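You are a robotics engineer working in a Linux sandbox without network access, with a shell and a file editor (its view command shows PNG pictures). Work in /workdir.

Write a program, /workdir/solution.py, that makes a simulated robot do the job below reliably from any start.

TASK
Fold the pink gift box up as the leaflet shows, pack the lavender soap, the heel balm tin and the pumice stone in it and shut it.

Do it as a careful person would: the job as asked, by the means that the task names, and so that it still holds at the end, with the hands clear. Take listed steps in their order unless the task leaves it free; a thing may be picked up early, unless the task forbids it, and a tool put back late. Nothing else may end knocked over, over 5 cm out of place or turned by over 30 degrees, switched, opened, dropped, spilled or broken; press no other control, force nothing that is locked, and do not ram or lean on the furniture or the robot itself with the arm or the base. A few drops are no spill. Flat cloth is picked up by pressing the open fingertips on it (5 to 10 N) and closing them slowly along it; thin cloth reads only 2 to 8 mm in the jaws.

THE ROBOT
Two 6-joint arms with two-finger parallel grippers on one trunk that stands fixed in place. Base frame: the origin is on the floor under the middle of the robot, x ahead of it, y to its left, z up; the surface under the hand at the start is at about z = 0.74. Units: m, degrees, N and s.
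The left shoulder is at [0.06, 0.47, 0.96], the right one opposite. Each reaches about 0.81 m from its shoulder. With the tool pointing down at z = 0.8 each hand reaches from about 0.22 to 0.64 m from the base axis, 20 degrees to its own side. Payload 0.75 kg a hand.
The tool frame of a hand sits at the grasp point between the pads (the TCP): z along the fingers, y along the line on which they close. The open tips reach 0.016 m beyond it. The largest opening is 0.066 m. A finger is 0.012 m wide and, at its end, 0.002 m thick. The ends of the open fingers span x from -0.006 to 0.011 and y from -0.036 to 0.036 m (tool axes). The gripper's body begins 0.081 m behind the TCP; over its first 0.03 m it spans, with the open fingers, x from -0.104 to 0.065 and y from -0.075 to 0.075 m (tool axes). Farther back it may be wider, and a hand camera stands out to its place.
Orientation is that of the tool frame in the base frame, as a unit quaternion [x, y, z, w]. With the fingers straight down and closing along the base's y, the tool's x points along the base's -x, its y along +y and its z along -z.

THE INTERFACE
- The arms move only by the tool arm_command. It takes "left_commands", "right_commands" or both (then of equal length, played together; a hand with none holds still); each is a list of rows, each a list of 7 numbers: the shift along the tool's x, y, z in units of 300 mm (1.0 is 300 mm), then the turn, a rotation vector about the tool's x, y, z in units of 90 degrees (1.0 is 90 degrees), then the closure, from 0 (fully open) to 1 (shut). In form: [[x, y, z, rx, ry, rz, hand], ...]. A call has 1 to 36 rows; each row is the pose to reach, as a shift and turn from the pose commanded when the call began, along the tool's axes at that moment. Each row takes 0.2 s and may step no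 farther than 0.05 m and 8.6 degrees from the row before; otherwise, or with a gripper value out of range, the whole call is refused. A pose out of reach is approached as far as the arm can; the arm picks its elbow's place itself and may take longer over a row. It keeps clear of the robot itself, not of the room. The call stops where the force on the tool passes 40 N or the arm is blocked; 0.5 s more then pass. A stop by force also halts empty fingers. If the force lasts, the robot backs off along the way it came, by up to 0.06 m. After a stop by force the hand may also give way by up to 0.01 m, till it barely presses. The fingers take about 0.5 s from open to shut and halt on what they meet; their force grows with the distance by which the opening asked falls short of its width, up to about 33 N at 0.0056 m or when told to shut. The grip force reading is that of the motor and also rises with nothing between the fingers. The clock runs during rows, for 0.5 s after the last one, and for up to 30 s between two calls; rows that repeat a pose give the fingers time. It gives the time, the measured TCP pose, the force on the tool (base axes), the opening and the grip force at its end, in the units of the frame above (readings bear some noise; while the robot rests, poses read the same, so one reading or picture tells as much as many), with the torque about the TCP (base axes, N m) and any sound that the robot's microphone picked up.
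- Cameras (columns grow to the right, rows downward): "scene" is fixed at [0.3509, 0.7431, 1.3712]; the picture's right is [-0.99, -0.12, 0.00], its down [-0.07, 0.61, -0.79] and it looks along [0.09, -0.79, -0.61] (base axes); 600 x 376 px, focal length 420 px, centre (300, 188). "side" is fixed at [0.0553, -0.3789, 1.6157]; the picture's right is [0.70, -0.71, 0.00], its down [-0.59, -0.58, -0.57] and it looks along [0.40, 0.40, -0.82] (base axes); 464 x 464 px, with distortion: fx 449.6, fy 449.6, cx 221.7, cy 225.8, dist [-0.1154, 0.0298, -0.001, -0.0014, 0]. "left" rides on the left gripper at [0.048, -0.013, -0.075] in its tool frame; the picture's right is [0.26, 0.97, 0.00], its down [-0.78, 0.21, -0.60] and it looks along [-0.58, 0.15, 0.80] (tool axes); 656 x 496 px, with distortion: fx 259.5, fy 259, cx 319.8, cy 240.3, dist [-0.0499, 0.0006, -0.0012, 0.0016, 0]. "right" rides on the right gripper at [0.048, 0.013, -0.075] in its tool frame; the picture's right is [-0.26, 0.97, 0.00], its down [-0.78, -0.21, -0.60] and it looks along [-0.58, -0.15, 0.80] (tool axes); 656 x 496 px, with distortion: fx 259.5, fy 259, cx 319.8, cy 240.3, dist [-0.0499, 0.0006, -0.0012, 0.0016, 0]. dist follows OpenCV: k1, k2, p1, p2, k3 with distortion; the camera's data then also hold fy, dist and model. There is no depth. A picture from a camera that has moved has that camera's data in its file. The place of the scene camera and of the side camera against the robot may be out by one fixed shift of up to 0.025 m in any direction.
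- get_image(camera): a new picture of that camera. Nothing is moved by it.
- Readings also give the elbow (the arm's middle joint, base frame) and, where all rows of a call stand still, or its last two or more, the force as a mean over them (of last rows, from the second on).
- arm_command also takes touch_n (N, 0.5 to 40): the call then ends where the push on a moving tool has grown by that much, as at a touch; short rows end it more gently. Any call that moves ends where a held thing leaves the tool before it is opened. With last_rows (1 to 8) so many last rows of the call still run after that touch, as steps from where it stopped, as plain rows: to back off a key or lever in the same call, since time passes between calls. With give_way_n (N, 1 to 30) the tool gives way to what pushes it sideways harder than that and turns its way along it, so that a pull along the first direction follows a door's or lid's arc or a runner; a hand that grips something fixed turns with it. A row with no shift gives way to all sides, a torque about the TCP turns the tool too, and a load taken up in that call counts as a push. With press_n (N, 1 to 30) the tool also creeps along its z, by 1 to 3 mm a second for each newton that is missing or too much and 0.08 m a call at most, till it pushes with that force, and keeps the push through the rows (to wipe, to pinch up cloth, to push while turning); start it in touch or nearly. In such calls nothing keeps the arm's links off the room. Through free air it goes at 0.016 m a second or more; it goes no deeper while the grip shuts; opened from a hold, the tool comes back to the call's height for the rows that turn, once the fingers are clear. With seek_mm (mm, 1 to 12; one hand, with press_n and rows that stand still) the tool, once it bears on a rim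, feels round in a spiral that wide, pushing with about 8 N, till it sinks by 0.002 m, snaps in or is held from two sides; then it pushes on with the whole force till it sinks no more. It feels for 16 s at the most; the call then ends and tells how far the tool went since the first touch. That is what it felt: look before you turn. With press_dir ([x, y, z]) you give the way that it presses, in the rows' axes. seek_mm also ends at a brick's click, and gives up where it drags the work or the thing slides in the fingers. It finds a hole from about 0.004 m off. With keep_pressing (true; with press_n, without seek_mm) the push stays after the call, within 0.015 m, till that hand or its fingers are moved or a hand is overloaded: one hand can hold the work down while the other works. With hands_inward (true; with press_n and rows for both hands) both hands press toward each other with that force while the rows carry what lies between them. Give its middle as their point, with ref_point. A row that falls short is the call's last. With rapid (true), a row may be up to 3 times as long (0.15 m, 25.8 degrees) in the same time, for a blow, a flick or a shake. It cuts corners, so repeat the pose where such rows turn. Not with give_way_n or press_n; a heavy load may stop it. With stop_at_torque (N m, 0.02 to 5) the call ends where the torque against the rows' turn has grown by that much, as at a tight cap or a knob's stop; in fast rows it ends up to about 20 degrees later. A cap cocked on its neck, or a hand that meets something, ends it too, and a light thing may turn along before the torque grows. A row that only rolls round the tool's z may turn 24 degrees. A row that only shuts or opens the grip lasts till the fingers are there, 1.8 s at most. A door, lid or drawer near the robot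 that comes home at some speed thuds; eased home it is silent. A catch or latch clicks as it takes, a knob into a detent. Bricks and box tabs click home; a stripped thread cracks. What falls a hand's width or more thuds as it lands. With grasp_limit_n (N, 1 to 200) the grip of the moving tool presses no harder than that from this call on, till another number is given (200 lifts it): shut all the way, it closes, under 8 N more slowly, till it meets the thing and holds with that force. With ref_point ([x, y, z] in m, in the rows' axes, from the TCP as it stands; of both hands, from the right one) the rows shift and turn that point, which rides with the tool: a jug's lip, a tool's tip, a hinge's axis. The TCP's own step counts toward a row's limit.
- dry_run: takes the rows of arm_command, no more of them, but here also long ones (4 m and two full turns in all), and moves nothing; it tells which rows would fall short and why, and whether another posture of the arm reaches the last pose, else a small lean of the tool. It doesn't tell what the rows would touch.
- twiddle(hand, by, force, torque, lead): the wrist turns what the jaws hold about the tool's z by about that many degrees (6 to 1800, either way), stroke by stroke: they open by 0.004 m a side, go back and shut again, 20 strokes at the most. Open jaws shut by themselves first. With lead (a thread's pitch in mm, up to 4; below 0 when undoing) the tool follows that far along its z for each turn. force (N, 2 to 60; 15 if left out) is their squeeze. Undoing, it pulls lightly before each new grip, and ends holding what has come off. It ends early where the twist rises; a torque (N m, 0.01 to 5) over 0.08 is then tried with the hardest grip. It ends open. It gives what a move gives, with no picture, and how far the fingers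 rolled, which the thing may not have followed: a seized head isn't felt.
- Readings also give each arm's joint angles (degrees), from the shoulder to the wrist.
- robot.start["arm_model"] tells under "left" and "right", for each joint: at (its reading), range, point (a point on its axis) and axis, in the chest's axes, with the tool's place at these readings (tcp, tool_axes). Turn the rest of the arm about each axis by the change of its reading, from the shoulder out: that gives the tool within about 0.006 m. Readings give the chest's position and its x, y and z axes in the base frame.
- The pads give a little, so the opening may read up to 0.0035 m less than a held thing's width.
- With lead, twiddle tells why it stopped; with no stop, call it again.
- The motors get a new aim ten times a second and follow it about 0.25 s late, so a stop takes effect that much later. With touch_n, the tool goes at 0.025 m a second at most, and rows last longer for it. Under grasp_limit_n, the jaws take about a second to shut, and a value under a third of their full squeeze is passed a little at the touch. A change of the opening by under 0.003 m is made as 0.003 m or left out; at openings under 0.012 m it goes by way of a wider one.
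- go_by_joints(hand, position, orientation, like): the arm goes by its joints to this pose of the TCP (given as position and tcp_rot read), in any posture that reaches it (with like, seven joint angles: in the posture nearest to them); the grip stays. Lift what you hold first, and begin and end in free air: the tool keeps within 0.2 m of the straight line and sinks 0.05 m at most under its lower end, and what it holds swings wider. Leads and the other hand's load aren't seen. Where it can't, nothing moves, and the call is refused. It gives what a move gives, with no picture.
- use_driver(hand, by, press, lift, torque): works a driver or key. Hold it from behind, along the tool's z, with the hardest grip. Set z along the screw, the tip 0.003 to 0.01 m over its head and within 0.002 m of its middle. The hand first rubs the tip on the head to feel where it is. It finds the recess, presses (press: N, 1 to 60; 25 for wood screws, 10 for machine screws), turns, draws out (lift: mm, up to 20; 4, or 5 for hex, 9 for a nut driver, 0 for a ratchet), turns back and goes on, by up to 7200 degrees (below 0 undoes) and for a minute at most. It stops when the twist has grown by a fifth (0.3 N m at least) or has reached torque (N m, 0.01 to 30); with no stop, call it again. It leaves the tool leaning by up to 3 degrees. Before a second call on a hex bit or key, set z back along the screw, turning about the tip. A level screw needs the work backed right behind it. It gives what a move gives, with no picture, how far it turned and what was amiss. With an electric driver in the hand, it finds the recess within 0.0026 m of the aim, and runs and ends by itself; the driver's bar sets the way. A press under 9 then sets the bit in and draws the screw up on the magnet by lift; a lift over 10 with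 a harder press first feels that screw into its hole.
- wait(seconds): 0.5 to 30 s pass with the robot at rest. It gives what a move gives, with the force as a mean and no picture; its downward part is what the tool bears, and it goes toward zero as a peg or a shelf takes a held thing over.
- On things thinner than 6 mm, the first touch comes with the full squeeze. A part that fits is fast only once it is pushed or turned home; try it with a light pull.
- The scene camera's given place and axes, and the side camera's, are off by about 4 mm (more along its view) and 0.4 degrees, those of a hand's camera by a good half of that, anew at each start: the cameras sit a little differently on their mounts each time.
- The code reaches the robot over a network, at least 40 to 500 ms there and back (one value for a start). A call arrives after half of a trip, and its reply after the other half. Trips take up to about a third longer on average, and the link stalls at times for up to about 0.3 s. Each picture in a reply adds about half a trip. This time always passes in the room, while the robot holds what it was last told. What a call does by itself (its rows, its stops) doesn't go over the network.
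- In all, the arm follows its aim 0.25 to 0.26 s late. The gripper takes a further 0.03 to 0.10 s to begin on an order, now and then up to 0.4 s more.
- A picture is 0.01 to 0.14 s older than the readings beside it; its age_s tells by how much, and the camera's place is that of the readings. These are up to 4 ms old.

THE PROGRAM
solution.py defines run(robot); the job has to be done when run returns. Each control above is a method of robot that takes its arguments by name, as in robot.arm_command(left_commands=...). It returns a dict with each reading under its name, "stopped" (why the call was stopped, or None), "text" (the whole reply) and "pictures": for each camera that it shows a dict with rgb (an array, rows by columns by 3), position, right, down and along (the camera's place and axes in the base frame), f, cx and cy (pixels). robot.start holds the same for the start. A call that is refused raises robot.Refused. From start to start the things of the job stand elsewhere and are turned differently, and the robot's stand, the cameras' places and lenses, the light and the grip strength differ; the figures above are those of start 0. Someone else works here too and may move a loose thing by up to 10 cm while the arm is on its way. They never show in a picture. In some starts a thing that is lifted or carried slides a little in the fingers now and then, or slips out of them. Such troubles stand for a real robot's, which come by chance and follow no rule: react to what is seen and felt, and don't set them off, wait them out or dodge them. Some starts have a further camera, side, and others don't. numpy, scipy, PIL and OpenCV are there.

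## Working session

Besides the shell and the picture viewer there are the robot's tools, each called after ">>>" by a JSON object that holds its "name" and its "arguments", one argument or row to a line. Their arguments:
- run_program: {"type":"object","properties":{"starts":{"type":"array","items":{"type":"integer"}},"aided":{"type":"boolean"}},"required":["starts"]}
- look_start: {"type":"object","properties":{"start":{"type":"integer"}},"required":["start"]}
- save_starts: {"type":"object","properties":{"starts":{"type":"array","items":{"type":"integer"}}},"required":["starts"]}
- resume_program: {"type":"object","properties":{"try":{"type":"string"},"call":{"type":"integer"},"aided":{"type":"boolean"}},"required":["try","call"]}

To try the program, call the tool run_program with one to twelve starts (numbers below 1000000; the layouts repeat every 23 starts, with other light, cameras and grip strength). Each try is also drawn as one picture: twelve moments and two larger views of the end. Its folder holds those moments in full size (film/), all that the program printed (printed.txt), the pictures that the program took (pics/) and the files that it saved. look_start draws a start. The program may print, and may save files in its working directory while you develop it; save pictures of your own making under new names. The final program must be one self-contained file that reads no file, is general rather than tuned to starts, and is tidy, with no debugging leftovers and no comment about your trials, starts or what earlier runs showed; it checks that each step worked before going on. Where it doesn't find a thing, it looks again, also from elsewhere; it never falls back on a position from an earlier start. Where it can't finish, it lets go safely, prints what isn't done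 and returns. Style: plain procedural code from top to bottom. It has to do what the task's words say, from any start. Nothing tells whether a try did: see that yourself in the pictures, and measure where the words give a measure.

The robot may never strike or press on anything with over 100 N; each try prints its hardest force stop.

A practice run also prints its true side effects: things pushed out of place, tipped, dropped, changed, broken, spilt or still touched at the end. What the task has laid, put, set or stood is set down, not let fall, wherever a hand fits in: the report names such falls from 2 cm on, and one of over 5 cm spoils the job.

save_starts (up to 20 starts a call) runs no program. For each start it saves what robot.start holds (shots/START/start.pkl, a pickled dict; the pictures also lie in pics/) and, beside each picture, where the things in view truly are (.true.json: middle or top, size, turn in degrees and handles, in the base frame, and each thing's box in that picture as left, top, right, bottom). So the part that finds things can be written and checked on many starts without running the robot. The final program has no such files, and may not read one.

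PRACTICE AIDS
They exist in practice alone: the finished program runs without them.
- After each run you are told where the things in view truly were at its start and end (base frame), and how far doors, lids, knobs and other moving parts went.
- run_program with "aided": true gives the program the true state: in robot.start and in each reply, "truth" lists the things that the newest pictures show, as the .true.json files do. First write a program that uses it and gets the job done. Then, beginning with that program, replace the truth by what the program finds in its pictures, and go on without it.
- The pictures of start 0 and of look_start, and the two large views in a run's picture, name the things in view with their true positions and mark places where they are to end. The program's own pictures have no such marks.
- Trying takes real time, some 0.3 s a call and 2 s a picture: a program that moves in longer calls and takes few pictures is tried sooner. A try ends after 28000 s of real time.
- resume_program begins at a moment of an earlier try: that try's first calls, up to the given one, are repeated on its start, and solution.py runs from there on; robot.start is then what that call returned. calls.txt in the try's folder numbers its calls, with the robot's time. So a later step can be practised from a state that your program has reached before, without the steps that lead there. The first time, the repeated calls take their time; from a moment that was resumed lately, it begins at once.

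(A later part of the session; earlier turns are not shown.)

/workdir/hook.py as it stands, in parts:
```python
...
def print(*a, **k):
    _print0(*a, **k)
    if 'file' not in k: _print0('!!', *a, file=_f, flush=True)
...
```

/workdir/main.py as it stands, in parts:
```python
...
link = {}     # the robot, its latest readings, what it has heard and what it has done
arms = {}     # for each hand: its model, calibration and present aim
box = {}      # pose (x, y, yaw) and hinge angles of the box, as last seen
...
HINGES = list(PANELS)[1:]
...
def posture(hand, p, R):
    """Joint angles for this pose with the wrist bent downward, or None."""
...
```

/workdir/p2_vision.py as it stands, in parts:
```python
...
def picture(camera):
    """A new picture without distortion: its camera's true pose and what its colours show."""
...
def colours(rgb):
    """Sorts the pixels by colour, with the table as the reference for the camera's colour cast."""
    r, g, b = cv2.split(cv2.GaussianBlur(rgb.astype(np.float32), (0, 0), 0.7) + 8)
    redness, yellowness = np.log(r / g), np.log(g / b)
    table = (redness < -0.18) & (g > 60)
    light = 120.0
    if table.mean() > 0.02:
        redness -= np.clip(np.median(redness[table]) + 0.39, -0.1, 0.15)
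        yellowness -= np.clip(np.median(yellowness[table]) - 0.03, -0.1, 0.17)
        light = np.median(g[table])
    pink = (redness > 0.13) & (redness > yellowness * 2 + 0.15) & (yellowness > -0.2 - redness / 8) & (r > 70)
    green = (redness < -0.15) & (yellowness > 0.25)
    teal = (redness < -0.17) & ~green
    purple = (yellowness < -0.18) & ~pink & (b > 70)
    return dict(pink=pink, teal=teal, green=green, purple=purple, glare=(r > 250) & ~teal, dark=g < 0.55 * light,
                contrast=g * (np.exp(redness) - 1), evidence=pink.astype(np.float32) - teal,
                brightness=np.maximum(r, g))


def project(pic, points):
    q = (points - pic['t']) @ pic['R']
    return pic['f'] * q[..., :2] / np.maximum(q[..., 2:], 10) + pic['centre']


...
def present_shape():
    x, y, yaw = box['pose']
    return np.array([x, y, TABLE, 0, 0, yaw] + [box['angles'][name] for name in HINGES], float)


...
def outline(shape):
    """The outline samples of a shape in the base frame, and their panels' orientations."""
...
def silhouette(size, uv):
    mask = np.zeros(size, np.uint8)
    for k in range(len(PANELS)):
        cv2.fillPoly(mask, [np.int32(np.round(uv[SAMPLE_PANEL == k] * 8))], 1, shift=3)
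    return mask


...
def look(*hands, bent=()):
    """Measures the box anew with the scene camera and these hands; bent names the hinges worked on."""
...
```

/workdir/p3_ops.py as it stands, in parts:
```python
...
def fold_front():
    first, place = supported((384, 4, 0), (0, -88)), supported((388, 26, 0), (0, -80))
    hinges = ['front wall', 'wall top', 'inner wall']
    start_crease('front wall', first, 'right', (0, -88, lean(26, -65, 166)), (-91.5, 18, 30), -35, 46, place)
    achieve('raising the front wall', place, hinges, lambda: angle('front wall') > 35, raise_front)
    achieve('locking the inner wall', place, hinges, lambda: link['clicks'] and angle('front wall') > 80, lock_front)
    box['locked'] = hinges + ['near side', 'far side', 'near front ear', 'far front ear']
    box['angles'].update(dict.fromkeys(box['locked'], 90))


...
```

View /workdir/v/a.png

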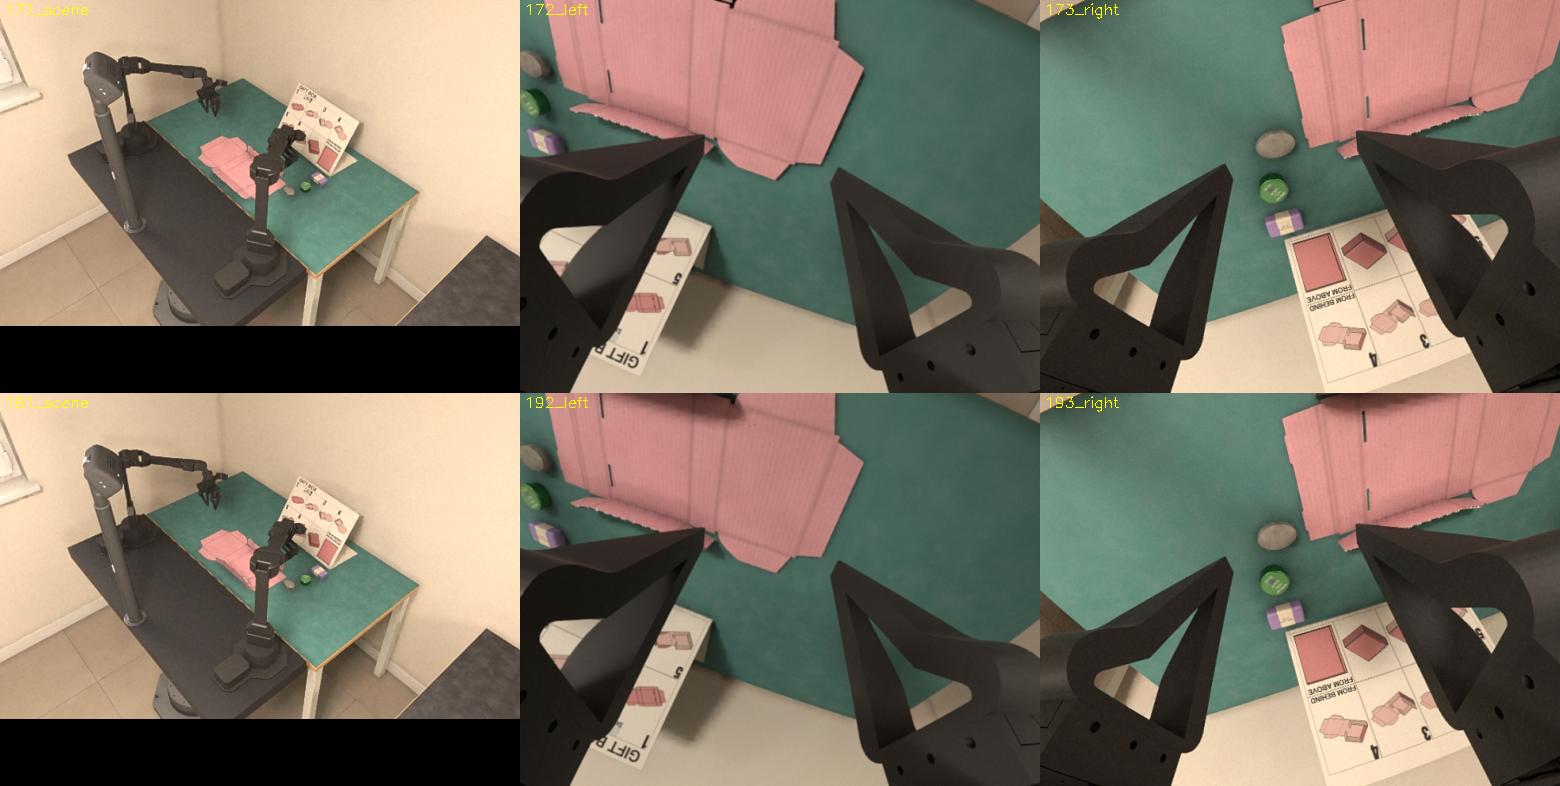

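```bash
cd /workdir && ./mk 99 None "['']" && echo ok
```

```text
ok
```

>>> {"name": "run_program", "arguments": {
  "starts": [131,118],
  "aided": true
}}

```text
start 131: the program ran to its end; ended at 1101 s after 563 calls; force stops 0; side effects: none; picture: runs/053_start131/film.png
truly, at the start (base frame, m): pink gift box middle [0.369, 0.016, 0.741], turned -10.0 degrees; lavender soap middle [0.624, -0.249, 0.752], turned -94.0 degrees; pink gift box inside top [0.369, 0.018, 0.743], turned -10.0 degrees; heel balm tin middle [0.535, -0.245, 0.752], turned -60.0 degrees; pumice stone middle [0.458, -0.216, 0.751], turned -94.0 degrees; pink gift box left side middle [0.255, 0.035, 0.741], turned to 0.0 degrees (shut 90.0, open 0.0); pink gift box back wall middle [0.386, 0.115, 0.741], turned to -0.0 degrees (shut 90.0, open 0.0); pink gift box front wall middle [0.352, -0.083, 0.741], turned to -0.0 degrees (shut 90.0, open 0.0); pink gift box left back ear middle [0.272, 0.134, 0.741], turned to 0.0 degrees (shut 90.0, open 0.0); pink gift box wall top middle [0.348, -0.11, 0.741], turned to -0.0 degrees (shut 90.0, open 0.0); pink gift box right side middle [0.483, -0.003, 0.741], turned to 0.0 degrees (shut 90.0, open 0.0); pink gift box left front ear middle [0.238, -0.066, 0.741], turned to -0.0 degrees (shut 90.0, open 0.0); pink gift box inner wall middle [0.343, -0.137, 0.741], turned to 0.0 degrees (shut 90.0, open 0.0); pink gift box right back ear middle [0.499, 0.095, 0.741], turned to 0.0 degrees (shut 90.0, open 0.0); pink gift box right front ear middle [0.466, -0.104, 0.741], turned to -0.0 degrees (shut 90.0, open 0.0); pink gift box lid middle [0.402, 0.209, 0.741], turned to 0.0 degrees (shut 90.0, open 0.0)
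truly, at the end (base frame, m): pink gift box middle [0.378, -0.026, 0.741], turned 2.0 degrees; lavender soap middle [0.375, 0.005, 0.755], turned 0.0 degrees; pink gift box inside top [0.378, -0.024, 0.743], turned 2.0 degrees; heel balm tin middle [0.332, -0.05, 0.755], turned -59.0 degrees; pumice stone middle [0.418, -0.049, 0.754], turned 0.0 degrees; pink gift box wall top middle [0.38, -0.099, 0.79], turned to 85.3 degrees (shut 90.0, open 0.0); pink gift box front wall middle [0.38, -0.102, 0.766], turned to 89.4 degrees (shut 90.0, open 0.0); pink gift box inner wall middle [0.38, -0.095, 0.766], turned to 93.8 degrees (shut 90.0, open 0.0); pink gift box lid flap middle [0.38, -0.091, 0.765], turned to 85.4 degrees (shut 90.0, open 0.0); pink gift box right front ear middle [0.443, -0.097, 0.766], turned to 89.6 degrees (shut 90.0, open 0.0); pink gift box left front ear middle [0.318, -0.101, 0.766], turned to 89.6 degrees (shut 90.0, open 0.0); pink gift box lid middle [0.378, -0.019, 0.787], turned to 94.3 degrees (shut 90.0, open 0.0); pink gift box right lid wing middle [0.462, -0.018, 0.769], turned to 98.3 degrees (shut 90.0, open 0.0); pink gift box back wall middle [0.375, 0.052, 0.766], turned to 87.5 degrees (shut 90.0, open 0.0); pink gift box left lid wing middle [0.293, -0.024, 0.769], turned to 95.8 degrees (shut 90.0, open 0.0); pink gift box right side middle [0.469, -0.023, 0.766], turned to 89.6 degrees (shut 90.0, open 0.0)
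truly, parts that move: pink gift box left side turns from 90 (shut) to 0 (open) degrees: 0 at the start, 0 to 142.5 on the way, 89.6 at the end; pink gift box back wall turns from 90 (shut) to 0 (open) degrees: -0 at the start, -0.9 to 90.5 on the way, 87.5 at the end; pink gift box front wall turns from 90 (shut) to 0 (open) degrees: -0 at the start, -0 to 91.3 on the way, 89.4 at the end; pink gift box left back ear turns from 90 (shut) to 0 (open) degrees: 0 at the start, -17.6 to 148.3 on the way, 90 at the end; pink gift box wall top turns from 90 (shut) to 0 (open) degrees: -0 at the start, -0 to 97.4 on the way, 85.3 at the end; pink gift box right side turns from 90 (shut) to 0 (open) degrees: 0 at the start, 0 to 145.3 on the way, 89.6 at the end; pink gift box left front ear turns from 90 (shut) to 0 (open) degrees: -0 at the start, -17.7 to 147.8 on the way, 89.6 at the end; pink gift box inner wall turns from 90 (shut) to 0 (open) degrees: 0 at the start, 0 to 107.9 on the way, 93.8 at the end
The box is folded, packed and shut.

start 118: the program ran to its end; ended at 1022 s after 550 calls; force stops 0; side effects: none; picture: runs/053_start118/film.png
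truly, at the start (base frame, m): pink gift box middle [0.343, 0.138, 0.741], turned 72.0 degrees; lavender soap middle [0.598, 0.068, 0.752], turned -15.0 degrees; pink gift box inside top [0.342, 0.138, 0.743], turned 72.0 degrees; heel balm tin middle [0.581, -0.033, 0.752], turned -48.0 degrees; pumice stone middle [0.543, -0.108, 0.751], turned -39.0 degrees; pink gift box right side middle [0.379, 0.248, 0.741], turned to 0.0 degrees (shut 90.0, open 0.0); pink gift box right back ear middle [0.284, 0.279, 0.741], turned to 0.0 degrees (shut 90.0, open 0.0); pink gift box right front ear middle [0.476, 0.216, 0.741], turned to -0.0 degrees (shut 90.0, open 0.0); pink gift box back wall middle [0.247, 0.169, 0.741], turned to -0.0 degrees (shut 90.0, open 0.0); pink gift box front wall middle [0.439, 0.106, 0.741], turned to -0.0 degrees (shut 90.0, open 0.0); pink gift box left front ear middle [0.405, -0.004, 0.741], turned to -0.0 degrees (shut 90.0, open 0.0); pink gift box wall top middle [0.465, 0.098, 0.741], turned to -0.0 degrees (shut 90.0, open 0.0); pink gift box right lid wing middle [0.186, 0.3, 0.741], turned to 0.0 degrees (shut 90.0, open 0.0); pink gift box left side middle [0.307, 0.028, 0.741], turned to 0.0 degrees (shut 90.0, open 0.0); pink gift box inner wall middle [0.491, 0.09, 0.741], turned to -0.0 degrees (shut 90.0, open 0.0); pink gift box lid middle [0.157, 0.199, 0.741], turned to -0.0 degrees (shut 90.0, open 0.0)
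truly, at the end (base frame, m): pink gift box middle [0.393, 0.039, 0.741], turned 1.0 degrees; lavender soap middle [0.304, 0.517, 0.752], turned 62.0 degrees; pink gift box inside top [0.393, 0.04, 0.743], turned 1.0 degrees; heel balm tin middle [0.564, -0.221, 0.752], turned -62.0 degrees; pumice stone middle [0.624, -0.289, 0.751], turned -26.0 degrees; pink gift box inner wall middle [0.395, -0.076, 0.81], turned to 0.7 degrees (shut 90.0, open 0.0); pink gift box lid middle [0.39, 0.235, 0.744], turned to -0.6 degrees (shut 90.0, open 0.0); pink gift box lid flap middle [0.389, 0.326, 0.746], turned to 0.1 degrees (shut 90.0, open 0.0); pink gift box wall top middle [0.395, -0.066, 0.784], turned to 13.4 degrees (shut 90.0, open 0.0); pink gift box left lid wing middle [0.285, 0.236, 0.745], turned to 1.3 degrees (shut 90.0, open 0.0); pink gift box left back ear middle [0.318, 0.113, 0.773], turned to 85.1 degrees (shut 90.0, open 0.0); pink gift box right lid wing middle [0.495, 0.239, 0.745], turned to 1.3 degrees (shut 90.0, open 0.0); pink gift box right back ear middle [0.465, 0.116, 0.773], turned to 84.0 degrees (shut 90.0, open 0.0); pink gift box back wall middle [0.392, 0.139, 0.742], turned to 1.6 degrees (shut 90.0, open 0.0); pink gift box front wall middle [0.394, -0.052, 0.761], turned to 55.5 degrees (shut 90.0, open 0.0); pink gift box left front ear middle [0.323, -0.038, 0.774], turned to 85.6 degrees (shut 90.0, open 0.0)
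truly, parts that move: pink gift box right side turns from 90 (shut) to 0 (open) degrees: 0 at the start, 0 to 143.1 on the way, 72.3 at the end; pink gift box right back ear turns from 90 (shut) to 0 (open) degrees: 0 at the start, -19.3 to 145.9 on the way, 84 at the end; pink gift box right front ear turns from 90 (shut) to 0 (open) degrees: -0 at the start, -19.3 to 148 on the way, 85.5 at the end; pink gift box back wall turns from 90 (shut) to 0 (open) degrees: -0 at the start, -1.7 to 9.1 on the way, 1.6 at the end; pink gift box front wall turns from 90 (shut) to 0 (open) degrees: -0 at the start, -0.1 to 97.8 on the way, 55.5 at the end; pink gift box left front ear turns from 90 (shut) to 0 (open) degrees: -0 at the start, -39.9 to 148 on the way, 85.6 at the end; pink gift box wall top turns from 90 (shut) to 0 (open) degrees: -0 at the start, -4.9 to 34.7 on the way, 13.4 at the end; pink gift box right lid wing turns from 90 (shut) to 0 (open) degrees: 0 at the start, 0 to 3.9 on the way, 1.3 at the end
Stopped at: locking the inner wall. Not done: folding the front wall, folding the lid, packing the gifts, shutting the box
```

```bash
cd /workdir && ./S 053_start131 4 'overfold|settle' 170; ./L 053_start131 170 | sed -n 1,40p
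```

```text
S4 call 150 t=268 real=400 folding the near side
 18 pin [401.3 14.9 1.3] [0.3 0.9 0.3] 206/0.80 ffe=-4(-10) fbe=-4(-10)
.154 pin l [35.7 12.4 12.7] [-1.4 1.5 -1.7] [-1.8 1.6 2.4] w=0.0/22 ns=20 [401 14 1]
.155 pin l [35.5 12.5 5.7] [-1.6 1.5 1.3] [-5.6 5.1 20.9] w=0.0/21 ns=20 [402 14 1]
 19 [402.3 11.4 0.2] [0.3 -2.6 -0.8] 206/0.98 ffe=-4(-10) fbe=-4(-10)
.158 swing r [-115.4 -15.4 104] [-0.9 0.4 -0.1] [-0.1 0.1 1.9] w=65.8/0 ns=20 [402 13 1]
.159 r [-117.3 -16.1 7.1] [-2.6 -0.2 -2] [-1.5 -2.4 2.2] w=65.8/0 ns=20 [402 13 0]
.160 r [-115.1 -16.5 7.8] [-0.4 -0.5 -1.4] [1 -0.1 -4.5] w=65.8/0 ns=20 [402 13 0]
.161 r [-52.3 -14 26.9] [-2.8 1.9 2.3] [-9.1 -9.6 11.3] w=23.1/2 ns=138 [402 13 1]
.162 r [-50.8 -13.6 25.6] [-2.5 2.2 3] [-7.4 -8 10.9] w=23.0/2 ns=142 [402 13 1]
 held ns=142
.164 r [-75.3 -16.3 98.8] [0.6 -0.4 0.9] [0.3 0.4 -4.6] w=65.6/0 ns=84 [403 13 0]
.165 lift l [35.1 13.5 114.9] [-0.8 -1.6 0.5] [0.1 0.1 -3.4] w=0.0/22 ns=84 [403 13 0]
 20 survey [404 11.1 0] [1 -1.9 0] 412/0.96 ns=90(84) nfe=-14(-5) nbe=-15(-5) ffe=-4(-10) fbe=-4(-10)
=== 053_start131
clock 11:57:21
 gifts 18 right lave [-2.2 -2.8 -2.2] heel [-2.1 -2.8 39.1] pumi [-1.9 -2.8 -1.6]
 gifts 19 right lave [-2.4 -2.8 -2.3] heel [-1.8 -2.6 46.4] pumi [-1.9 -2.8 -1.9]
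 gifts 20 right lave [-2.2 -2.8 -1.9] heel [-2.2 -2.8 40.9] pumi [-2 -2.7 -1.2]
calib [0.2 0.3 0.3 0.2 0.3 0.4 0.3 0.3 0.2 0.5 0.8] err [1.2 -1.1 0] [0.5 0.1 -0.2 0.6 -1.2 -0.9][2.2 1 1.8] [-1.6 -0.2 0.7 3 -0.3 -2.1][2.2 0.7 -1.2]
S1 call 35 t=55 real=69 starting the crease of the far side
 0 drag [370.3 14.5 -9.9] err [1.3 -1.5 0.1] 321/0.98 
 1 survey [391.9 35.5 -4.8] err [0.9 -2.5 0.2] 365/0.99 
 2 drag [391.6 36.2 -4.9] err [0.6 -1.8 0.1] 333/1.00 
 3 survey [395.1 37.5 -3.8] err [1.1 -1.5 0.2] 377/1.00 
 4 pin [396.3 36 -3.8] err [2.3 -3 0.2] 235/1.00 
 6 survey [395.5 36.2 -3.2] err [1.5 -1.8 -0.2] 374/1.00 fs=5(6)
 7 drag [395.3 36.4 -3.3] err [1.3 -1.6 -0.3] 341/1.00 
 8 survey [398.8 38.7 -2.3] err [1.8 -2.3 -0.3] 377/1.00 
 9 pin [399.8 37.6 -2.4] err [2.8 -3.4 -0.4] 239/1.00 
 11 survey [402.2 38.3 -2.1] err [1.2 -1.7 -0.1] 357/0.99 fs=15(17)
S2 call 112 t=185 real=267 folding the far side
 12 pin [403.6 38.1 -2] err [2.6 -1.9 -0] 250/1.00 
 held fs=145
 14 survey [402.2 38.8 -1.6] err [1.2 -2.2 -0.6] 363/0.97 fs=89(86) ffe=-4(-10) fbe=-4(-10)
S3 call 132 t=226 real=332 starting the crease of the near side
 15 pin [403.3 40.5 -1.7] err [2.3 -0.5 -0.7] 220/0.98 ffe=-4(-10) fbe=-4(-10)
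 16 rock [402.1 38.3 -1.6] err [1.1 -2.7 -0.6] 241/1.00 ffe=-4(-10) fbe=-4(-10)
 17 survey [404 12.2 -0.2] err [3 -1.8 -1.2] 351/0.92 ns=17(20) ffe=-4(-10) fbe=-4(-10)
S4 call 150 t=268 real=400 folding the near side
 18 pin [401.3 14.9 1.3] err [0.3 0.9 0.3] 206/0.80 ffe=-4(-10) fbe=-4(-10)
 19 overfold [402.3 11.4 0.2] err [0.3 -2.6 -0.8] 206/0.98 ffe=-4(-10) fbe=-4(-10)
 held ns=142
 20 survey [404 11.1 0] err [1 -1.9 0] 412/0.96 ns=90(84) nfe=-14(-5) nbe=-15(-5) ffe=-4(-10) fbe=-4(-10)
S5 call 169 t=308 real=464 folding the back ears in
 21 pin [404.2 10.8 0.5] err [1.2 -2.2 0.5] 272/0.94 nbe=-14(-5) ffe=-4(-10) fbe=-4(-10)
 held fbe=146 nbe=-5
 held fbe=85 nbe=148
 23 survey [404.3 12.9 0.2] err [1.3 -2.1 -0.8] 413/0.97 nbe=86(86) ffe=-4(-10) fbe=94(85)
S6 call 195 t=375 real=589 folding the front ears in
 25 survey [381.9 -4.1 0.1] err [0.9 -2.1 0.1] 417/0.97 ffe=-4(-10) fbe=94(85)
 26 pin [381.4 -5.2 0.2] err [0.4 -3.2 0.2] 307/0.99 ffe=-4(-10) fbe=94(85)
 held ffe=147 nfe=-5
 held ffe=85 nfe=148
```

```bash
cd /workdir && ./L 053_start118 190 | sed -n 1,140p
```

```text
=== 053_start118
clock 11:57:22
 gifts 18 right pumi [-4.8 -1.2 2.1]
 gifts 19 left pumi [-5.1 2 -0.2]
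 gifts 20 right
 gifts 21 right pumi [-3.3 -0.6 -1]
 gifts 22 left lave [-0.7 -1.6 0.2] pumi [-2.9 -0.7 6.5]
 gifts 23 left
 gifts 24 right heel [-2.7 -3.9 -51.7] pumi [-2.8 -3.5 -1.2]
calib [0.2 0.3 0.3 0.3 0.3 0.5 0.3 0.6 0.3 0.1 0.3 0.3] err [-0 0.2 -0.4] [0.6 0.3 -0.3 -0.4 -0.4 -0.3][-0.9 -2 -3.9] [-0.8 -0 0.3 1.5 0.3 0.5][0.3 -2.5 1.4]
S1 call 44 t=77 real=90 setting the heel balm tin aside
 gifts 25 right heel [-2.8 -3.9 -50.7] pumi [-2.8 -3.6 -1]
 gifts 28 right lave [-0.3 -2.7 0.6] heel [-0.8 -1.6 64.5] pumi [-0.5 1.6 -4.7]
 1 survey [343.5 137.5 71.7] err [0.5 -0.5 -0.3] 300/1.00 
 gifts 34 right heel [-3.6 -0.8 36.9] pumi [-4.3 -1.2 0.5]
 gifts 35 right heel [-3.3 -0.8 43.6] pumi [-4.6 -1.1 1.8]
S2 call 71 t=112 real=140 setting the pumice stone aside
 gifts 36 right heel [-3.4 -0.6 42.3] pumi [-4.1 -1.5 -2.1]
 gifts 39 right heel [-0.2 2.8 -7.5] pumi [-3.2 0.9 1.1]
 3 survey [343.3 137.5 71.7] err [0.3 -0.5 -0.3] 301/1.00 
 gifts 45 right pumi [-5.8 0 0.9] heel [-3.6 -0.8 35.3]
 gifts 46 right pumi [-5.8 0 0.9] heel [-4.1 -1.2 27.6]
 gifts 47 left
 gifts 48 right pumi [-6.6 -1.6 3.8] heel [-5 -1.6 69.5]
 gifts 49 right heel [-2.3 1.2 39.4]
 gifts 50 left pumi [-4.7 3.4 0.5] lave [-1.2 -1.8 1.2]
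S3 call 108 t=162 real=211 setting the lavender soap aside
 gifts 51 right pumi [-5.6 0.1 1.7] heel [-3.7 -0.6 35.8]
 gifts 52 left pumi [-5.1 3.2 -0.3] lave [-1.2 -1.8 1.2]
 gifts 55 left lave [-0.6 -3 -0.9]
 5 survey [343.4 137.6 71.8] err [0.4 -0.4 -0.2] 298/1.00 
 gifts 61 right pumi [-5.5 -0.1 2.2] heel [-3.7 -0.9 47.2]
 gifts 62 left
 gifts 63 right pumi [-6.4 -1.3 1.9] heel [-5.2 -1.2 77.4]
 gifts 64 right heel [-2.3 1.5 39.2]
 gifts 65 left pumi [-5.2 3.8 0.2]
 gifts 66 left lave [2.2 -2.3 -0.3]
S4 call 148 t=229 real=302 starting the crease of the far side
 6 drag [343.5 138.3 71.7] err [0.5 0.3 -0.3] 266/0.98 
 7 survey [407.1 46 14.8] err [0.1 -1 -0.2] 342/1.00 
 8 drag [406.9 46.6 14.7] err [-0.1 -0.4 -0.3] 304/0.98 
 9 survey [408.1 39.3 3.8] err [0.1 -0.7 -0.2] 357/0.99 
 12 survey [406.7 39.2 4.3] err [-0.3 0.2 -0.7] 353/1.00 fs=6(7)
 13 drag [406.6 39.4 4.2] err [-0.4 0.4 -0.8] 307/0.99 
 14 survey [404.8 39.5 0.6] err [-0.2 -0.5 -0.4] 347/1.00 
 16 tip_blank [405 40 0.8] err [-1 0 -0.2] 131/0.82 
 17 survey [412.5 39.1 1.5] err [-0.5 0.1 -0.5] 350/0.99 fs=16(17)
S5 call 224 t=365 real=534 folding the far side
 held fs=143
 20 survey [411.6 40.4 2.8] err [0.6 -0.6 -0.2] 407/0.99 fs=88(84)
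S6 call 245 t=408 real=600 starting the crease of the near side
 21 drag [410.8 40.7 2.8] err [-0.2 -0.3 -0.2] 354/0.99 
 22 survey [409.4 39.3 2.3] err [0.4 -0.7 0.3] 397/0.99 
 25 survey [404.2 7.8 -0.6] err [0.2 0.8 -0.6] 350/0.95 ns=17(19)
S7 call 276 t=465 real=682 folding the near side
 held ns=150
 28 survey [404 7.8 -0.6] err [-0 -0.2 -0.6] 385/0.97 ns=90(88)
S8 call 295 t=505 real=739 folding the back ears in
 held fbe=146 nbe=-18
 held fbe=85 nbe=148
 31 survey [403.6 7.9 -1] err [-0.4 -0.1 0] 385/0.98 nbe=90(86) fbe=91(85)
S9 call 321 t=574 real=864 folding the front ears in
 33 survey [382.8 -2.2 -0.2] err [-0.2 -0.2 -0.2] 390/0.99 fbe=91(85)
 held ffe=148 nfe=-18
 held ffe=86 nfe=148
 36 survey [382.4 -1.9 0] err [0.4 0.1 0] 374/0.99 nfe=86(86) ffe=92(86) fbe=91(85)
S10 call 359 t=664 real=1011 starting the crease of the front wall
 39 survey [388.9 21.7 -0.3] err [-0.1 0.7 -0.3] 367/0.99 fw=19(20) ffe=92(85) fbe=91(85)
S11 call 377 t=700 real=1067 raising the front wall
 40 pin [388.5 23.4 -0] err [-0.5 2.4 -0] 221/0.93 ffe=92(85) fbe=91(85)
 held fw=91 wt=35 iw=14
 42 survey [390.3 20 -0.3] err [0.3 1 -0.3] 504/1.00 fw=46(50) wt=16(16) iw=1(2) ffe=92(86) fbe=91(85)
S12 call 394 t=735 real=1116 locking the inner wall
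 43 pin [389.2 21.7 -0.1] err [-0.8 2.7 -0.1] 275/0.98 ffe=92(86) fbe=91(85)
 45 survey [394.1 30 0.3] err [0.1 -0 -0.7] 539/0.99 fw=51(53) wt=8(17) iw=20(0) ns=88(80) nbe=91(85) ffe=92(86) fbe=91(84)
 47 survey [388.1 23.5 0] err [0.1 -0.5 0] 535/1.00 wt=8(17) iw=20(0) nbe=92(85) ffe=92(86) fbe=92(84)
 50 survey [391.2 32.1 0.1] err [0.2 0.1 0.1] 525/0.99 fw=52(54) wt=8(16) iw=19(1) ns=88(78) nbe=91(85) ffe=92(86) fbe=92(84)
 51 pin [388.9 36.4 0.6] err [-2.1 4.4 0.6] 276/0.92 wt=7(16) iw=19(1) nbe=91(85) ffe=92(86) fbe=92(84)
 STOP 467 fold_front/lock_front stopped in row 6 (right hand): the held thing left the tool
 53 survey [393.7 41.7 0.6] err [0.7 0.7 -0.4] 551/0.98 fw=52(55) wt=6(15) iw=18(1) ns=80(74) nbe=91(85) ffe=92(86) fbe=92(84)
 55 survey [387.7 23 0.1] err [0.7 -0 0.1] 529/0.99 wt=7(15) iw=18(1) ns=80(88) nbe=91(85) ffe=92(85) fbe=92(84)
 56 pin [389.5 23.6 0.4] err [2.5 0.6 0.4] 326/0.96 wt=7(15) iw=18(1) nbe=91(85) fs=83(76) ffe=92(85) fbe=92(84)
 58 survey [390.4 30.5 0.2] err [0.4 0.5 0.2] 529/0.98 fw=53(55) wt=7(15) iw=17(1) ns=87(75) nbe=91(85) ffe=93(86) fbe=92(84)
 59 pin [388.3 34 0.7] err [-1.7 4 0.7] 307/0.93 wt=7(15) iw=17(1) nbe=91(85) ffe=93(86) fbe=92(84)
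 61 survey [393.1 39.3 0.6] err [0.1 0.3 -0.4] 554/0.99 fw=53(56) wt=6(13) iw=19(1) ns=79(71) ffe=93(86) fbe=92(84)
!! Stopped at: locking the inner wall. Not done: folding the front wall, folding the lid, packing the gifts, shutting the box
END t=1022 real=1607 fw=56 wt=13 iw=1 bw=2 lid=-1 flap=0 ns=71 nfe=86 nbe=85 nw=1 fs=72 ffe=86 fbe=84 fw=1 heel [168 -262.2 12] pumi [227.2 -330.9 11] lave [-83.7 478.6 12]
```

```bash
cd /workdir && ./S 053_start118 12 'lock_front|settle' 175 | head -48; sed -n 325,350p p3_ops.py; ./S 053_start131 9 'lock_front|settle' 175 | head -24
```

```text
S12 call 394 t=735 real=1116 locking the inner wall
 43 pin [389.2 21.7 -0.1] [-0.8 2.7 -0.1] 275/0.98 ffe=92(86) fbe=91(85)
.398 pin l [-2.5 54.1 13.2] [-1.8 -0.3 -2.3] [-3.6 4.1 3.5] w=0.0/24 fw=50 wt=16 iw=2 ns=87 fs=84 nfe=86 ffe=86 [390 19 0]
.399 pin l [-0.8 52.9 6.5] [-0.3 -1.4 0.9] [-2.3 4.1 21.2] w=0.0/24 fw=49 wt=16 iw=2 ns=87 fs=84 nfe=86 ffe=86 [391 18 0]
.402 swing r [-0 -175.5 129.7] [-0.1 -0.5 -0.3] [-0.4 0.7 1.4] w=0.0/26 fw=49 wt=16 iw=1 ns=87 fs=84 nfe=86 ffe=86 [391 18 0]
.403 r [-3.3 -64.5 85] [-3.2 1.7 -1] [-6 -8 0.7] w=0.0/26 fw=90 wt=21 iw=3 ns=86 fs=84 nfe=90 ffe=91 [391 18 0]
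.404 r [0.6 -64.2 61.2] [0.6 3.3 9.9] [1.7 0.6 10.9] w=58.3/0 fw=77 wt=28 iw=-0 ns=86 fs=84 nfe=88 ffe=88 [391 18 0]
.405 r [1.6 -70 54.3] [1.5 -1.4 6.7] [0.3 -0.7 13.5] w=20.3/0 fw=91 wt=-0 iw=-6 ns=86 fs=84 nfe=94 ffe=92 [392 18 0]
.406 r [1.5 -68.7 53.4] [1.5 -0.2 10.9] [-9.1 -9.7 27.7] w=21.2/0 fw=90 wt=4 iw=-3 ns=86 fs=84 nfe=90 ffe=90 [392 18 0]
.407 r [-1.3 -66.4 20.2] [-1.2 -8.3 -9.4] [-6.4 -9 2.9] w=43.2/1 fw=65 wt=11 iw=-1 ns=86 fs=84 nfe=86 ffe=86 [392 18 0]
.408 r [0.4 -68.1 14.5] [0.4 -4.8 -3.2] [-9 -11.3 4.1] w=29.9/1 fw=81 wt=15 iw=-1 ns=86 fs=84 nfe=88 ffe=88 [392 18 0]
.409 r [5 -75.1 14.4] [4.9 -5.9 7.7] [-6.6 -12.5 14.7] w=2.0/32 fw=91 wt=-0 iw=-5 ns=85 fs=84 nfe=98 ffe=95 [394 21 1]
.410 r [4.9 -75.1 14.3] [4.8 -1.7 6.5] [4.9 3.6 14.3] w=2.0/33 fw=91 wt=-0 iw=-4 ns=85 fs=84 nfe=95 ffe=93 [394 21 1]
.411 r [4.9 -74.8 14] [4.7 -1.4 6.7] [-6.7 -10.4 29.8] w=2.6/33 fw=92 wt=5 iw=-3 ns=85 fs=83 nfe=112 ffe=104 [394 21 1]
.412 r [4.8 -74.5 14.1] [4.6 -1 6.9] [-9.3 -15.4 34.1] w=2.6/33 fw=94 wt=6 iw=-3 ns=81 fs=82 nfe=122 ffe=132 [394 21 1]
.413 r [5.1 -75.4 13.9] [4.9 -1.8 5.9] [6.5 6 24.5] w=2.0/33 fw=89 wt=0 iw=-4 ns=81 fs=83 nfe=89 ffe=89 [394 21 1]
.414 r [4.8 -74.6 14] [4.6 -1.2 6.9] [-7.9 -13.8 32.6] w=2.6/33 fw=94 wt=6 iw=-3 ns=80 fs=82 nfe=119 ffe=128 [394 21 1]
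.415 r [2.2 -75.5 71.8] [2.3 -2.4 -3.3] [-0.2 -1.5 -4.8] w=30.2/1 fw=74 wt=16 iw=0 ns=80 fs=82 nfe=86 ffe=86 [395 21 1]
.416 lift l [-1.2 57.6 104.1] [1.2 0.7 -1.5] [-0.2 1.3 -4] w=0.0/24 fw=53 wt=17 iw=0 ns=80 fs=82 nfe=86 ffe=86 [394 30 1]
.416 lift r [2.3 -76.4 176.5] [2.3 -3.4 1.5] [-0.7 -1.9 -2.9] w=29.9/0 fw=53 wt=17 iw=0 ns=80 fs=82 nfe=86 ffe=86 [394 30 1]
 45 survey [394.1 30 0.3] [0.1 -0 -0.7] 539/0.99 fw=51(53) wt=8(17) iw=20(0) ns=88(80) nbe=91(85) ffe=92(86) fbe=91(84)
.427 r [-91.5 -10.8 32.4] [-0 -0.8 -0.6] [4.6 7.9 -4] w=1.7/33 fw=52 wt=17 iw=0 ns=89 fs=82 nfe=87 ffe=86 [388 24 0]
 47 survey [388.1 23.5 0] [0.1 -0.5 0] 535/1.00 wt=8(17) iw=20(0) nbe=92(85) ffe=92(86) fbe=92(84)
.436 pin l [-1.8 54.6 13.3] [-1.3 0.2 -2.2] [-3.4 2.2 4.3] w=0.0/26 fw=52 wt=17 iw=0 ns=88 fs=82 nfe=86 ffe=86 [388 24 0]
.437 pin l [-1.1 53.9 6.5] [-0.6 -0.5 0.9] [-5.6 3.4 21.3] w=0.0/26 fw=52 wt=17 iw=0 ns=88 fs=82 nfe=86 ffe=86 [388 23 0]
.440 swing r [0.6 -102.9 127.1] [0.6 0.1 -1.8] [-5.9 -4.3 0.5] w=65.8/0 fw=52 wt=17 iw=0 ns=88 fs=82 nfe=86 ffe=86 [389 23 0]
.441 r [2.4 -57.6 51.1] [2.4 -4.1 -2.3] [-7.1 -9.3 1.9] w=57.4/1 fw=81 wt=17 iw=0 ns=87 fs=82 nfe=89 ffe=88 [389 23 0]
.442 r [-2.2 -78.5 32.3] [-2 -9.4 -15.2] [6.8 5.5 -3.7] w=22.0/0 fw=67 wt=10 iw=-1 ns=87 fs=82 nfe=87 ffe=86 [389 23 0]
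.443 r [-8.8 -82.6 16.4] [-8.3 -13.2 -25.9] [-1 -3.4 1.7] w=21.7/0 fw=53 wt=10 iw=-1 ns=87 fs=82 nfe=86 ffe=86 [389 23 0]
.444 r [-1.3 -65.6 19.7] [-1.2 -7.5 -9.9] [-6.9 -9 2.8] w=42.9/1 fw=64 wt=11 iw=-1 ns=87 fs=82 nfe=87 ffe=86 [389 23 0]
.445 r [0.2 -67.7 14.5] [0.3 -4.4 -3.2] [-8.6 -11 3.8] w=29.3/2 fw=78 wt=13 iw=-1 ns=87 fs=82 nfe=88 ffe=87 [389 23 0]
.446 r [2.8 -73.8 14.3] [2.8 -4.6 7.6] [-11.2 -16.2 14.4] w=2.0/33 fw=91 wt=-1 iw=-5 ns=87 fs=81 nfe=96 ffe=92 [390 24 0]
.447 r [2.8 -73.8 14.2] [2.7 -0.4 6.4] [0 0.1 15.2] w=2.0/33 fw=91 wt=-0 iw=-4 ns=87 fs=81 nfe=94 ffe=91 [390 24 0]
.448 r [2.9 -73.6 14.3] [2.7 -0.1 6.9] [-8.1 -12.6 27.2] w=2.6/33 fw=91 wt=5 iw=-3 ns=86 fs=81 nfe=109 ffe=96 [390 24 0]
.449 r [2.9 -73.2 14.2] [2.8 0.3 7.1] [-9.6 -14.3 33.3] w=2.6/33 fw=94 wt=6 iw=-3 ns=81 fs=81 nfe=122 ffe=118 [390 24 0]
.450 r [3 -74 14.3] [2.9 -0.4 6.3] [5.3 6.1 26.5] w=2.0/33 fw=89 wt=-1 iw=-4 ns=81 fs=81 nfe=89 ffe=89 [390 24 0]
.451 r [2.9 -72.7 14.2] [2.7 0.7 7.1] [-6.5 -11.3 31.9] w=2.3/33 fw=95 wt=4 iw=-4 ns=78 fs=80 nfe=125 ffe=131 [390 24 0]
.452 r [0.3 -76 71.6] [0.3 -3 -3.5] [-0.5 -1.4 -5.2] w=30.4/0 fw=73 wt=15 iw=0 ns=78 fs=80 nfe=86 ffe=86 [390 24 0]
.453 lift l [0.4 58.6 103.8] [1.1 -0.2 -1.8] [-0.1 0.3 -4.5] w=0.0/26 fw=54 wt=16 iw=1 ns=78 fs=80 nfe=86 ffe=86 [391 32 0]
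.453 lift r [1 -75.6 174.7] [1.1 -2.6 -0.3] [-1.2 -1.2 -3.7] w=30.2/0 fw=54 wt=16 iw=1 ns=78 fs=80 nfe=86 ffe=86 [391 32 0]
 50 survey [391.2 32.1 0.1] [0.2 0.1 0.1] 525/0.99 fw=52(54) wt=8(16) iw=19(1) ns=88(78) nbe=91(85) ffe=92(86) fbe=92(84)
 51 pin [388.9 36.4 0.6] [-2.1 4.4 0.6] 276/0.92 wt=7(16) iw=19(1) nbe=91(85) ffe=92(86) fbe=92(84)
.461 pin l [-0.3 55 15.4] [0.2 0.6 -0.2] [-1.3 2 3.2] w=0.0/26 fw=54 wt=16 iw=1 ns=78 fs=80 nfe=86 ffe=86 [391 32 0]
.462 pin l [-0.5 54.7 6.5] [0.1 0.3 0.9] [-6.9 5.6 22.2] w=0.0/26 fw=53 wt=16 iw=1 ns=78 fs=80 nfe=86 ffe=86 [391 31 0]
.465 swing r [2.1 -103.4 127.6] [2.1 -0.4 -1.3] [-6.7 -4.6 1.8] w=66.1/0 fw=53 wt=16 iw=1 ns=78 fs=80 nfe=86 ffe=86 [391 30 0]
.466 r [2.2 -58.3 51.1] [2.2 -4.9 -2.3] [-6.9 -9.2 2.5] w=59.2/0 fw=80 wt=16 iw=1 ns=78 fs=80 nfe=87 ffe=87 [392 30 0]
 STOP 467  stopped in row 6 (right hand): the held thing left the tool
.468 r [-1.9 -80.4 31.9] [-1.7 -11.3 -15.6] [3.3 1.3 -2.6] w=22.6/1 fw=64 wt=10 iw=-1 ns=78 fs=80 nfe=86 ffe=86 [392 30 0]
    box['angles'].update({'front wall': 52, 'wall top': 45, 'inner wall': 55})
    # Pressed close to its crease the wall top bends first; farther out, the inner wall follows.
    go(hand, between(75, 40, 3, 33), between(80, 42, 4, 22), between(88, 42, 7, 11))
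    go(hand, between(112, 38, 12, 11), waypoint(rows=6))
    go(hand, between(110, 32, 5, 22), between(115, 23, 4, 35))
    go(hand, between(135, 19, 3, 35), between(148, 17, 2, 38))
    clicks = link['clicks']
    go(hand, outer_finger(-79, 7, 0, opening(hand) + 6, rows=3), outer_finger(-78, 7, -2, 18, grip=0, rows=4))
    for tilt, press in ((-2, 10), (-7, 16), (-10, 20), (0, 20), (-10, 20)):
        if opening(hand) > 11:
            go(hand, outer_finger(-78, 12, 6, 12, grip=0, rows=3))
        if link['clicks'] < clicks + 2:
            go(hand, outer_finger(-78, 8, tilt, 9, press, grip=0, rows=4))
    go(hand, outer_finger(-78, 10, 0, 9, grip=0, rows=3), outer_finger(-88, 10, 0, 30, rows=4),
       waypoint(by=65 * Z, step=15))
    if link['clicks'] > clicks:
        box['angles'].update(dict.fromkeys(['front wall', 'wall top', 'inner wall'], 90))
        go(hand, outer_finger(-72, 62, 5, 0, rows=5))
        settle(hand, 1.5)
        go(hand, outer_finger(-72, 52, 5, 0, step=4), waypoint(push=-20 * Z, rows=6), waypoint(rows=4),
           waypoint(push=ZERO))
    lift(*HANDS)


# ---------------------------------------------------------------- packing

S9 call 269 t=532 real=827 locking the inner wall
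 35 pin [388.7 26.8 -1] [0.7 2.8 -1] 259/0.92 ffe=94(85) fbe=95(84)
.273 pin l [-2.7 55.6 14.3] [-2.2 1.3 -1.3] [-3.1 1.8 3] w=0.0/21 fw=50 wt=16 iw=2 ns=84 fs=85 nfe=86 ffe=85 [388 24 0]
.274 pin l [-0.8 54.3 7.6] [-0.2 -0.1 2] [-6.4 5 22.5] w=0.0/20 fw=50 wt=16 iw=2 ns=84 fs=85 nfe=86 ffe=85 [388 23 0]
.277 swing r [-1.5 -175 130] [-1.5 0.1 0] [1 0.6 2.3] w=0.0/20 fw=50 wt=16 iw=1 ns=84 fs=85 nfe=86 ffe=85 [389 23 0]
.278 r [-1.9 -64 87.2] [-1.9 2.2 1.2] [-5.8 -7 1.4] w=0.0/20 fw=90 wt=20 iw=3 ns=83 fs=84 nfe=90 ffe=90 [389 23 0]
.279 r [-3.3 -63.6 53.4] [-3.3 4.1 2.2] [5.1 5 1.2] w=58.5/0 fw=91 wt=56 iw=10 ns=83 fs=84 nfe=98 ffe=97 [389 23 0]
.280 r [-1 -66.7 49.7] [-1.1 2 2.1] [2.9 3.4 7] w=23.3/4 fw=91 wt=64 iw=10 ns=84 fs=84 nfe=102 ffe=101 [389 23 0]
.281 r [-0.4 -67.1 47.2] [-0.4 1.6 4.8] [-6.4 -7 22.6] w=21.7/4 fw=91 wt=69 iw=21 ns=86 fs=86 nfe=102 ffe=101 [389 23 0]
.282 r [2 -59.8 27.2] [1.9 -2.1 -2.4] [-3.2 -3.4 5] w=43.3/1 fw=90 wt=81 iw=40 ns=88 fs=88 nfe=93 ffe=93 [389 23 0]
.283 r [0.9 -62.9 20.3] [1 0.1 2.6] [-5.1 -7.5 6.3] w=30.0/3 fw=88 wt=97 iw=47 ns=90 fs=90 nfe=90 ffe=90 [389 23 0]
.284 r [0.9 -66.2 11.4] [0.9 2.6 4.7] [0.1 -1.8 6.3] w=22.1/26 fw=89 wt=92 iw=69 ns=89 fs=89 nfe=90 ffe=90 [389 23 0]
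.285 r [0.9 -72.5 12.4] [0.8 -0.5 -0.2] [2.6 4.7 -4.9] w=9.1/25 fw=90 wt=72 iw=108 ns=88 fs=88 nfe=90 ffe=90 [389 23 0]
 TXT 286  heard: click, click
.286 r [0.8 -72.7 11.9] [0.7 0.7 4] [-4.6 -7.5 20.9] w=8.5/23 fw=90 wt=80 iw=101 ns=89 fs=89 nfe=90 ffe=90 [389 23 0]
.287 r [0.1 -71.6 75.5] [0.1 1.4 0.5] [1 2.3 -4.3] w=30.4/0 fw=90 wt=80 iw=99 ns=89 fs=89 nfe=90 ffe=90 [389 23 0]
.288 r [-0.5 -70.6 61.4] [-0.5 1.5 -0.6] [6.8 9.1 -2.1] w=0.0/20 fw=90 wt=80 iw=99 ns=89 fs=89 nfe=90 ffe=90 [389 23 0]
.289 r [-0.6 -71.4 62.3] [-0.6 0.5 0.3] [6.1 8.3 -2.4] w=0.0/20 fw=90 wt=80 iw=99 ns=89 fs=89 nfe=90 ffe=90 [389 23 0]
.290 r [-0.5 -72.3 50.8] [-0.5 -0.3 -1.2] [1.5 2.5 4.2] w=0.0/20 fw=89 wt=85 iw=94 ns=89 fs=89 nfe=90 ffe=90 [389 23 0]
.291 lift l [-1.5 60.9 105.9] [-0.9 0.9 0.3] [1 -0.4 -3.6] w=0.0/20 fw=89 wt=85 iw=94 ns=89 fs=89 nfe=90 ffe=90 [390 22 0]
.291 lift r [0.7 -73 150.8] [0.7 -1 -1.2] [0.3 -0.2 -3.4] w=0.0/20 fw=89 wt=85 iw=94 ns=89 fs=89 nfe=90 ffe=90 [390 22 0]
 37 survey [390.5 19.7 -0.9] [0.5 -2.3 -0.9] 470/0.96 fw=91(89) wt=95(85) iw=93(94) fbe=95(84)
```

```bash
cd /workdir && cat runs/052_start131/pics/192_left.json | head -60 | tr -d ' \n'; echo; ls runs/053_start131 | tr '\n' ' '; ls *.py | tr '\n' ' '
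```

```text
{"position":[0.3354,0.2668,1.0554],"right":[-0.2742,0.9453,-0.1766],"down":[0.7814,0.3261,0.532],"along":[0.5605,0.008,-0.8281],"f":259.5,"cx":319.8,"cy":240.3,"fy":259.0,"dist":[-0.0499,0.0006,-0.0012,0.0016,0],"model":"radial","age_s":0.042}
calls.txt film film.png log.txt looks.pkl pics printed.txt s1.pkl s10.pkl s11.pkl s12.pkl s13.pkl s14.pkl s15.pkl s16.pkl s17.pkl s18.pkl s19.pkl s2.pkl s20.pkl s3.pkl s4.pkl s5.pkl s6.pkl s7.pkl s8.pkl s9.pkl solution.py ca.py cb.py cc.py draw.py ed.py fs.py fs2.py hook.py hs.py kin.py lib2.py main.py model.py mont.py off.py off2.py off3.py ops.py opt.py opt2.py p1_base.py p2_vision.py p3_ops.py solution.py t2.py t3.py t4.py t5.py t6.py tg.py tg2.py tmpl.py top.py tv.py vis0.py 
```

```bash
cd /workdir && ls shots | head -3 && cat > rp.py <<'EOF'
"""replay saved pictures through main.picture()"""
import pickle, json, glob, cv2, numpy as np, main as M
from scipy.spatial.transform import Rotation
np.set_printoptions(linewidth=200, suppress=True, precision=1)
_s = pickle.load(open(sorted(glob.glob('/workdir/shots/*/start.pkl'))[0], 'rb'))
SEAT = {}
for h in M.HANDS:
    sh = _s['pictures'][h]; R = Rotation.from_matrix(np.column_stack([sh['right'], sh['down'], sh['along']])).as_matrix()
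    R0 = Rotation.from_quat(_s[h + '_tcp_rot']).as_matrix(); p0 = np.array(_s[h + '_position']) * 1000
    SEAT[h] = (R0.T @ R, R0.T @ (np.array(sh['position']) * 1000 - p0))
Q = []
def load(run, step):
    s = pickle.load(open(f'/workdir/runs/{run}/s{step}.pkl', 'rb')); M.arms.update(s['arms']); M.box.update(s['box']); M.link.update(s['link']); return s
def fake(name, camera):
    f = Q.pop(0); assert camera in f, (camera, f)
    sh = json.load(open(f[:-4] + '.json')); sh['rgb'] = cv2.imread(f)[..., ::-1]
    if camera in M.HANDS:
        R = Rotation.from_matrix(np.column_stack([sh['right'], sh['down'], sh['along']])).as_matrix()
        R0 = R @ SEAT[camera][0].T; p0 = np.array(sh['position']) * 1000 - R0 @ SEAT[camera][1]
        q = M.posture(camera, p0, R0)
        M.link['readings'] = dict(M.link['readings'], **{camera + '_position': p0 / 1000, camera + '_tcp_rot': Rotation.from_matrix(R0).as_quat(), camera + '_joint angles': np.insert(np.degrees(q), 2, 0)})
    return dict(pictures={camera: sh})
M.call = fake
def queue(run, *ns):
    Q[:] = [glob.glob(f'/workdir/runs/{run}/pics/{n:03d}_*.png')[0] for n in ns]
def pic(run, n):
    queue(run, n); return M.picture(Q[0].split('_')[-1][:-4])
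def rgb(run, n):
    f = glob.glob(f'/workdir/runs/{run}/pics/{n:03d}_*.png')[0]; sh = json.load(open(f[:-4] + '.json')); F = sh['f']
    return cv2.undistort(cv2.imread(f), np.array([[F, 0, sh['cx']], [0, sh.get('fy', F), sh['cy']], [0, 0, 1]]), np.array(sh.get('dist', [0.] * 5)), None, np.array([[F, 0, sh['cx']], [0, F, sh['cy']], [0, 0, 1.]]))
def overlay(run, n, shape, z=2):
    p = pic(run, n); im = cv2.resize(rgb(run, n), None, fx=z, fy=z, interpolation=cv2.INTER_CUBIC); uv = (M.project(p, M.outline(shape)[0]) + .5) * z
    for k in range(len(M.PANELS)): cv2.polylines(im, [np.int32(uv[M.SAMPLE_PANEL == k])], True, (255, 0, 0), 1)
    return im
def short(): return f"{M.box['pose']} " + ' '.join(f"{''.join(w[0] for w in n.split())}={a:.0f}" for n, a in M.box['angles'].items() if abs(a) > 2)
EOF
cat runs/052_start131/pics/191_scene.json | tr -d ' \n'; echo
cat > t7.py <<'EOF'
from rp import *
for ns in ((191,192,193),(209,210,211),(227,228,229),(246,247,248),(264,265,266)):
    load('053_start131', 4)
    M.box['angles'].update({'near side': 85, 'near front ear': -8, 'near back ear': -8})
    queue('052_start131', *ns); M.look('left', 'right', bent=['near side']); print(short())
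    pics = [pic('052_start131', n) for n in ns]
    sh = M.present_shape(); k = 6 + M.HINGES.index('near side'); out = []
    for a in np.arange(0, 116, 8):
        sh[k] = a; pts = M.outline(sh)[0]
        out.append([p['evidence'][M.silhouette(p['pink'].shape, M.project(p, pts)) > 0].sum() for p in pics])
    out = np.array(out); print(np.int32(out - out[11]).T)
EOF
python3 t7.py
```

```text
0
1
10
{"position":[-0.5726,-1.2056,2.2554],"right":[0.7603,-0.6496,0.0],"down":[-0.4363,-0.5106,-0.7409],"along":[0.4813,0.5633,-0.6717],"f":516.5,"cx":300.0,"cy":188.0,"age_s":0.082}
[402.4  10.5  -0.1] ns=58 nfe=-7 nbe=-8 fs=89 ffe=-4 fbe=-4
[[-468 -422 -371 -307 -236 -155  -75   -6   -1    0    0    0    0    0    0]
 [   0    0    0    0    0    0    0    0    0    0    0    0    0    0    0]
 [   0    0    0    0    0    0    0    0    0    0    0    0    0    0    0]]
[403.8   9.2  -0.2] ns=58 nfe=-7 nbe=-8 fs=89 ffe=-4 fbe=-4
[[-473 -429 -377 -313 -240 -165  -79   -9   -2   -2    0    0    0    1    1]
 [   0    0    0    0    0    0    0    0    0    0    0    0    0    0    0]
 [  -7    0    0    0    0    0    0    0    0    0    0    0    0    0    6]]
[404.6   8.6  -0.5] ns=59 nfe=-7 nbe=-8 fs=89 ffe=-4 fbe=-4
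[[-476 -428 -376 -313 -240 -168  -79   -6   -3   -1    0    0    0    0    0]
 [   0    0    0    0    0    0    0    0    0    0    0    0    0    0    0]
 [  -7    0    0    0    0    0    0    0    0    0    0    0    0    0    6]]
[406.3   7.2  -0.6] ns=58 nfe=-7 nbe=-8 fs=89 ffe=-4 fbe=-4
[[-476 -427 -375 -314 -242 -165  -81  -11   -2   -1    0    0    0    0    0]
 [   0    0    0    0    0    0    0    0    0    0    0    0    0    0    0]
 [ -27  -14   -1    0    0    0    0    0    0    0    0    0    0    5    3]]
[407.3   5.7  -0.9] ns=59 nfe=-7 nbe=-8 fs=89 ffe=-4 fbe=-4
[[-480 -439 -382 -316 -248 -168  -88  -14   -2   -1    0    0    0    0    0]
 [  -9    0    0    0    0    0    0    0    0    0    0    0    0    0    0]
 [ -60  -42  -24  -11   -1    0    0    0    0    0    0    0    0   -9  -21]]
```

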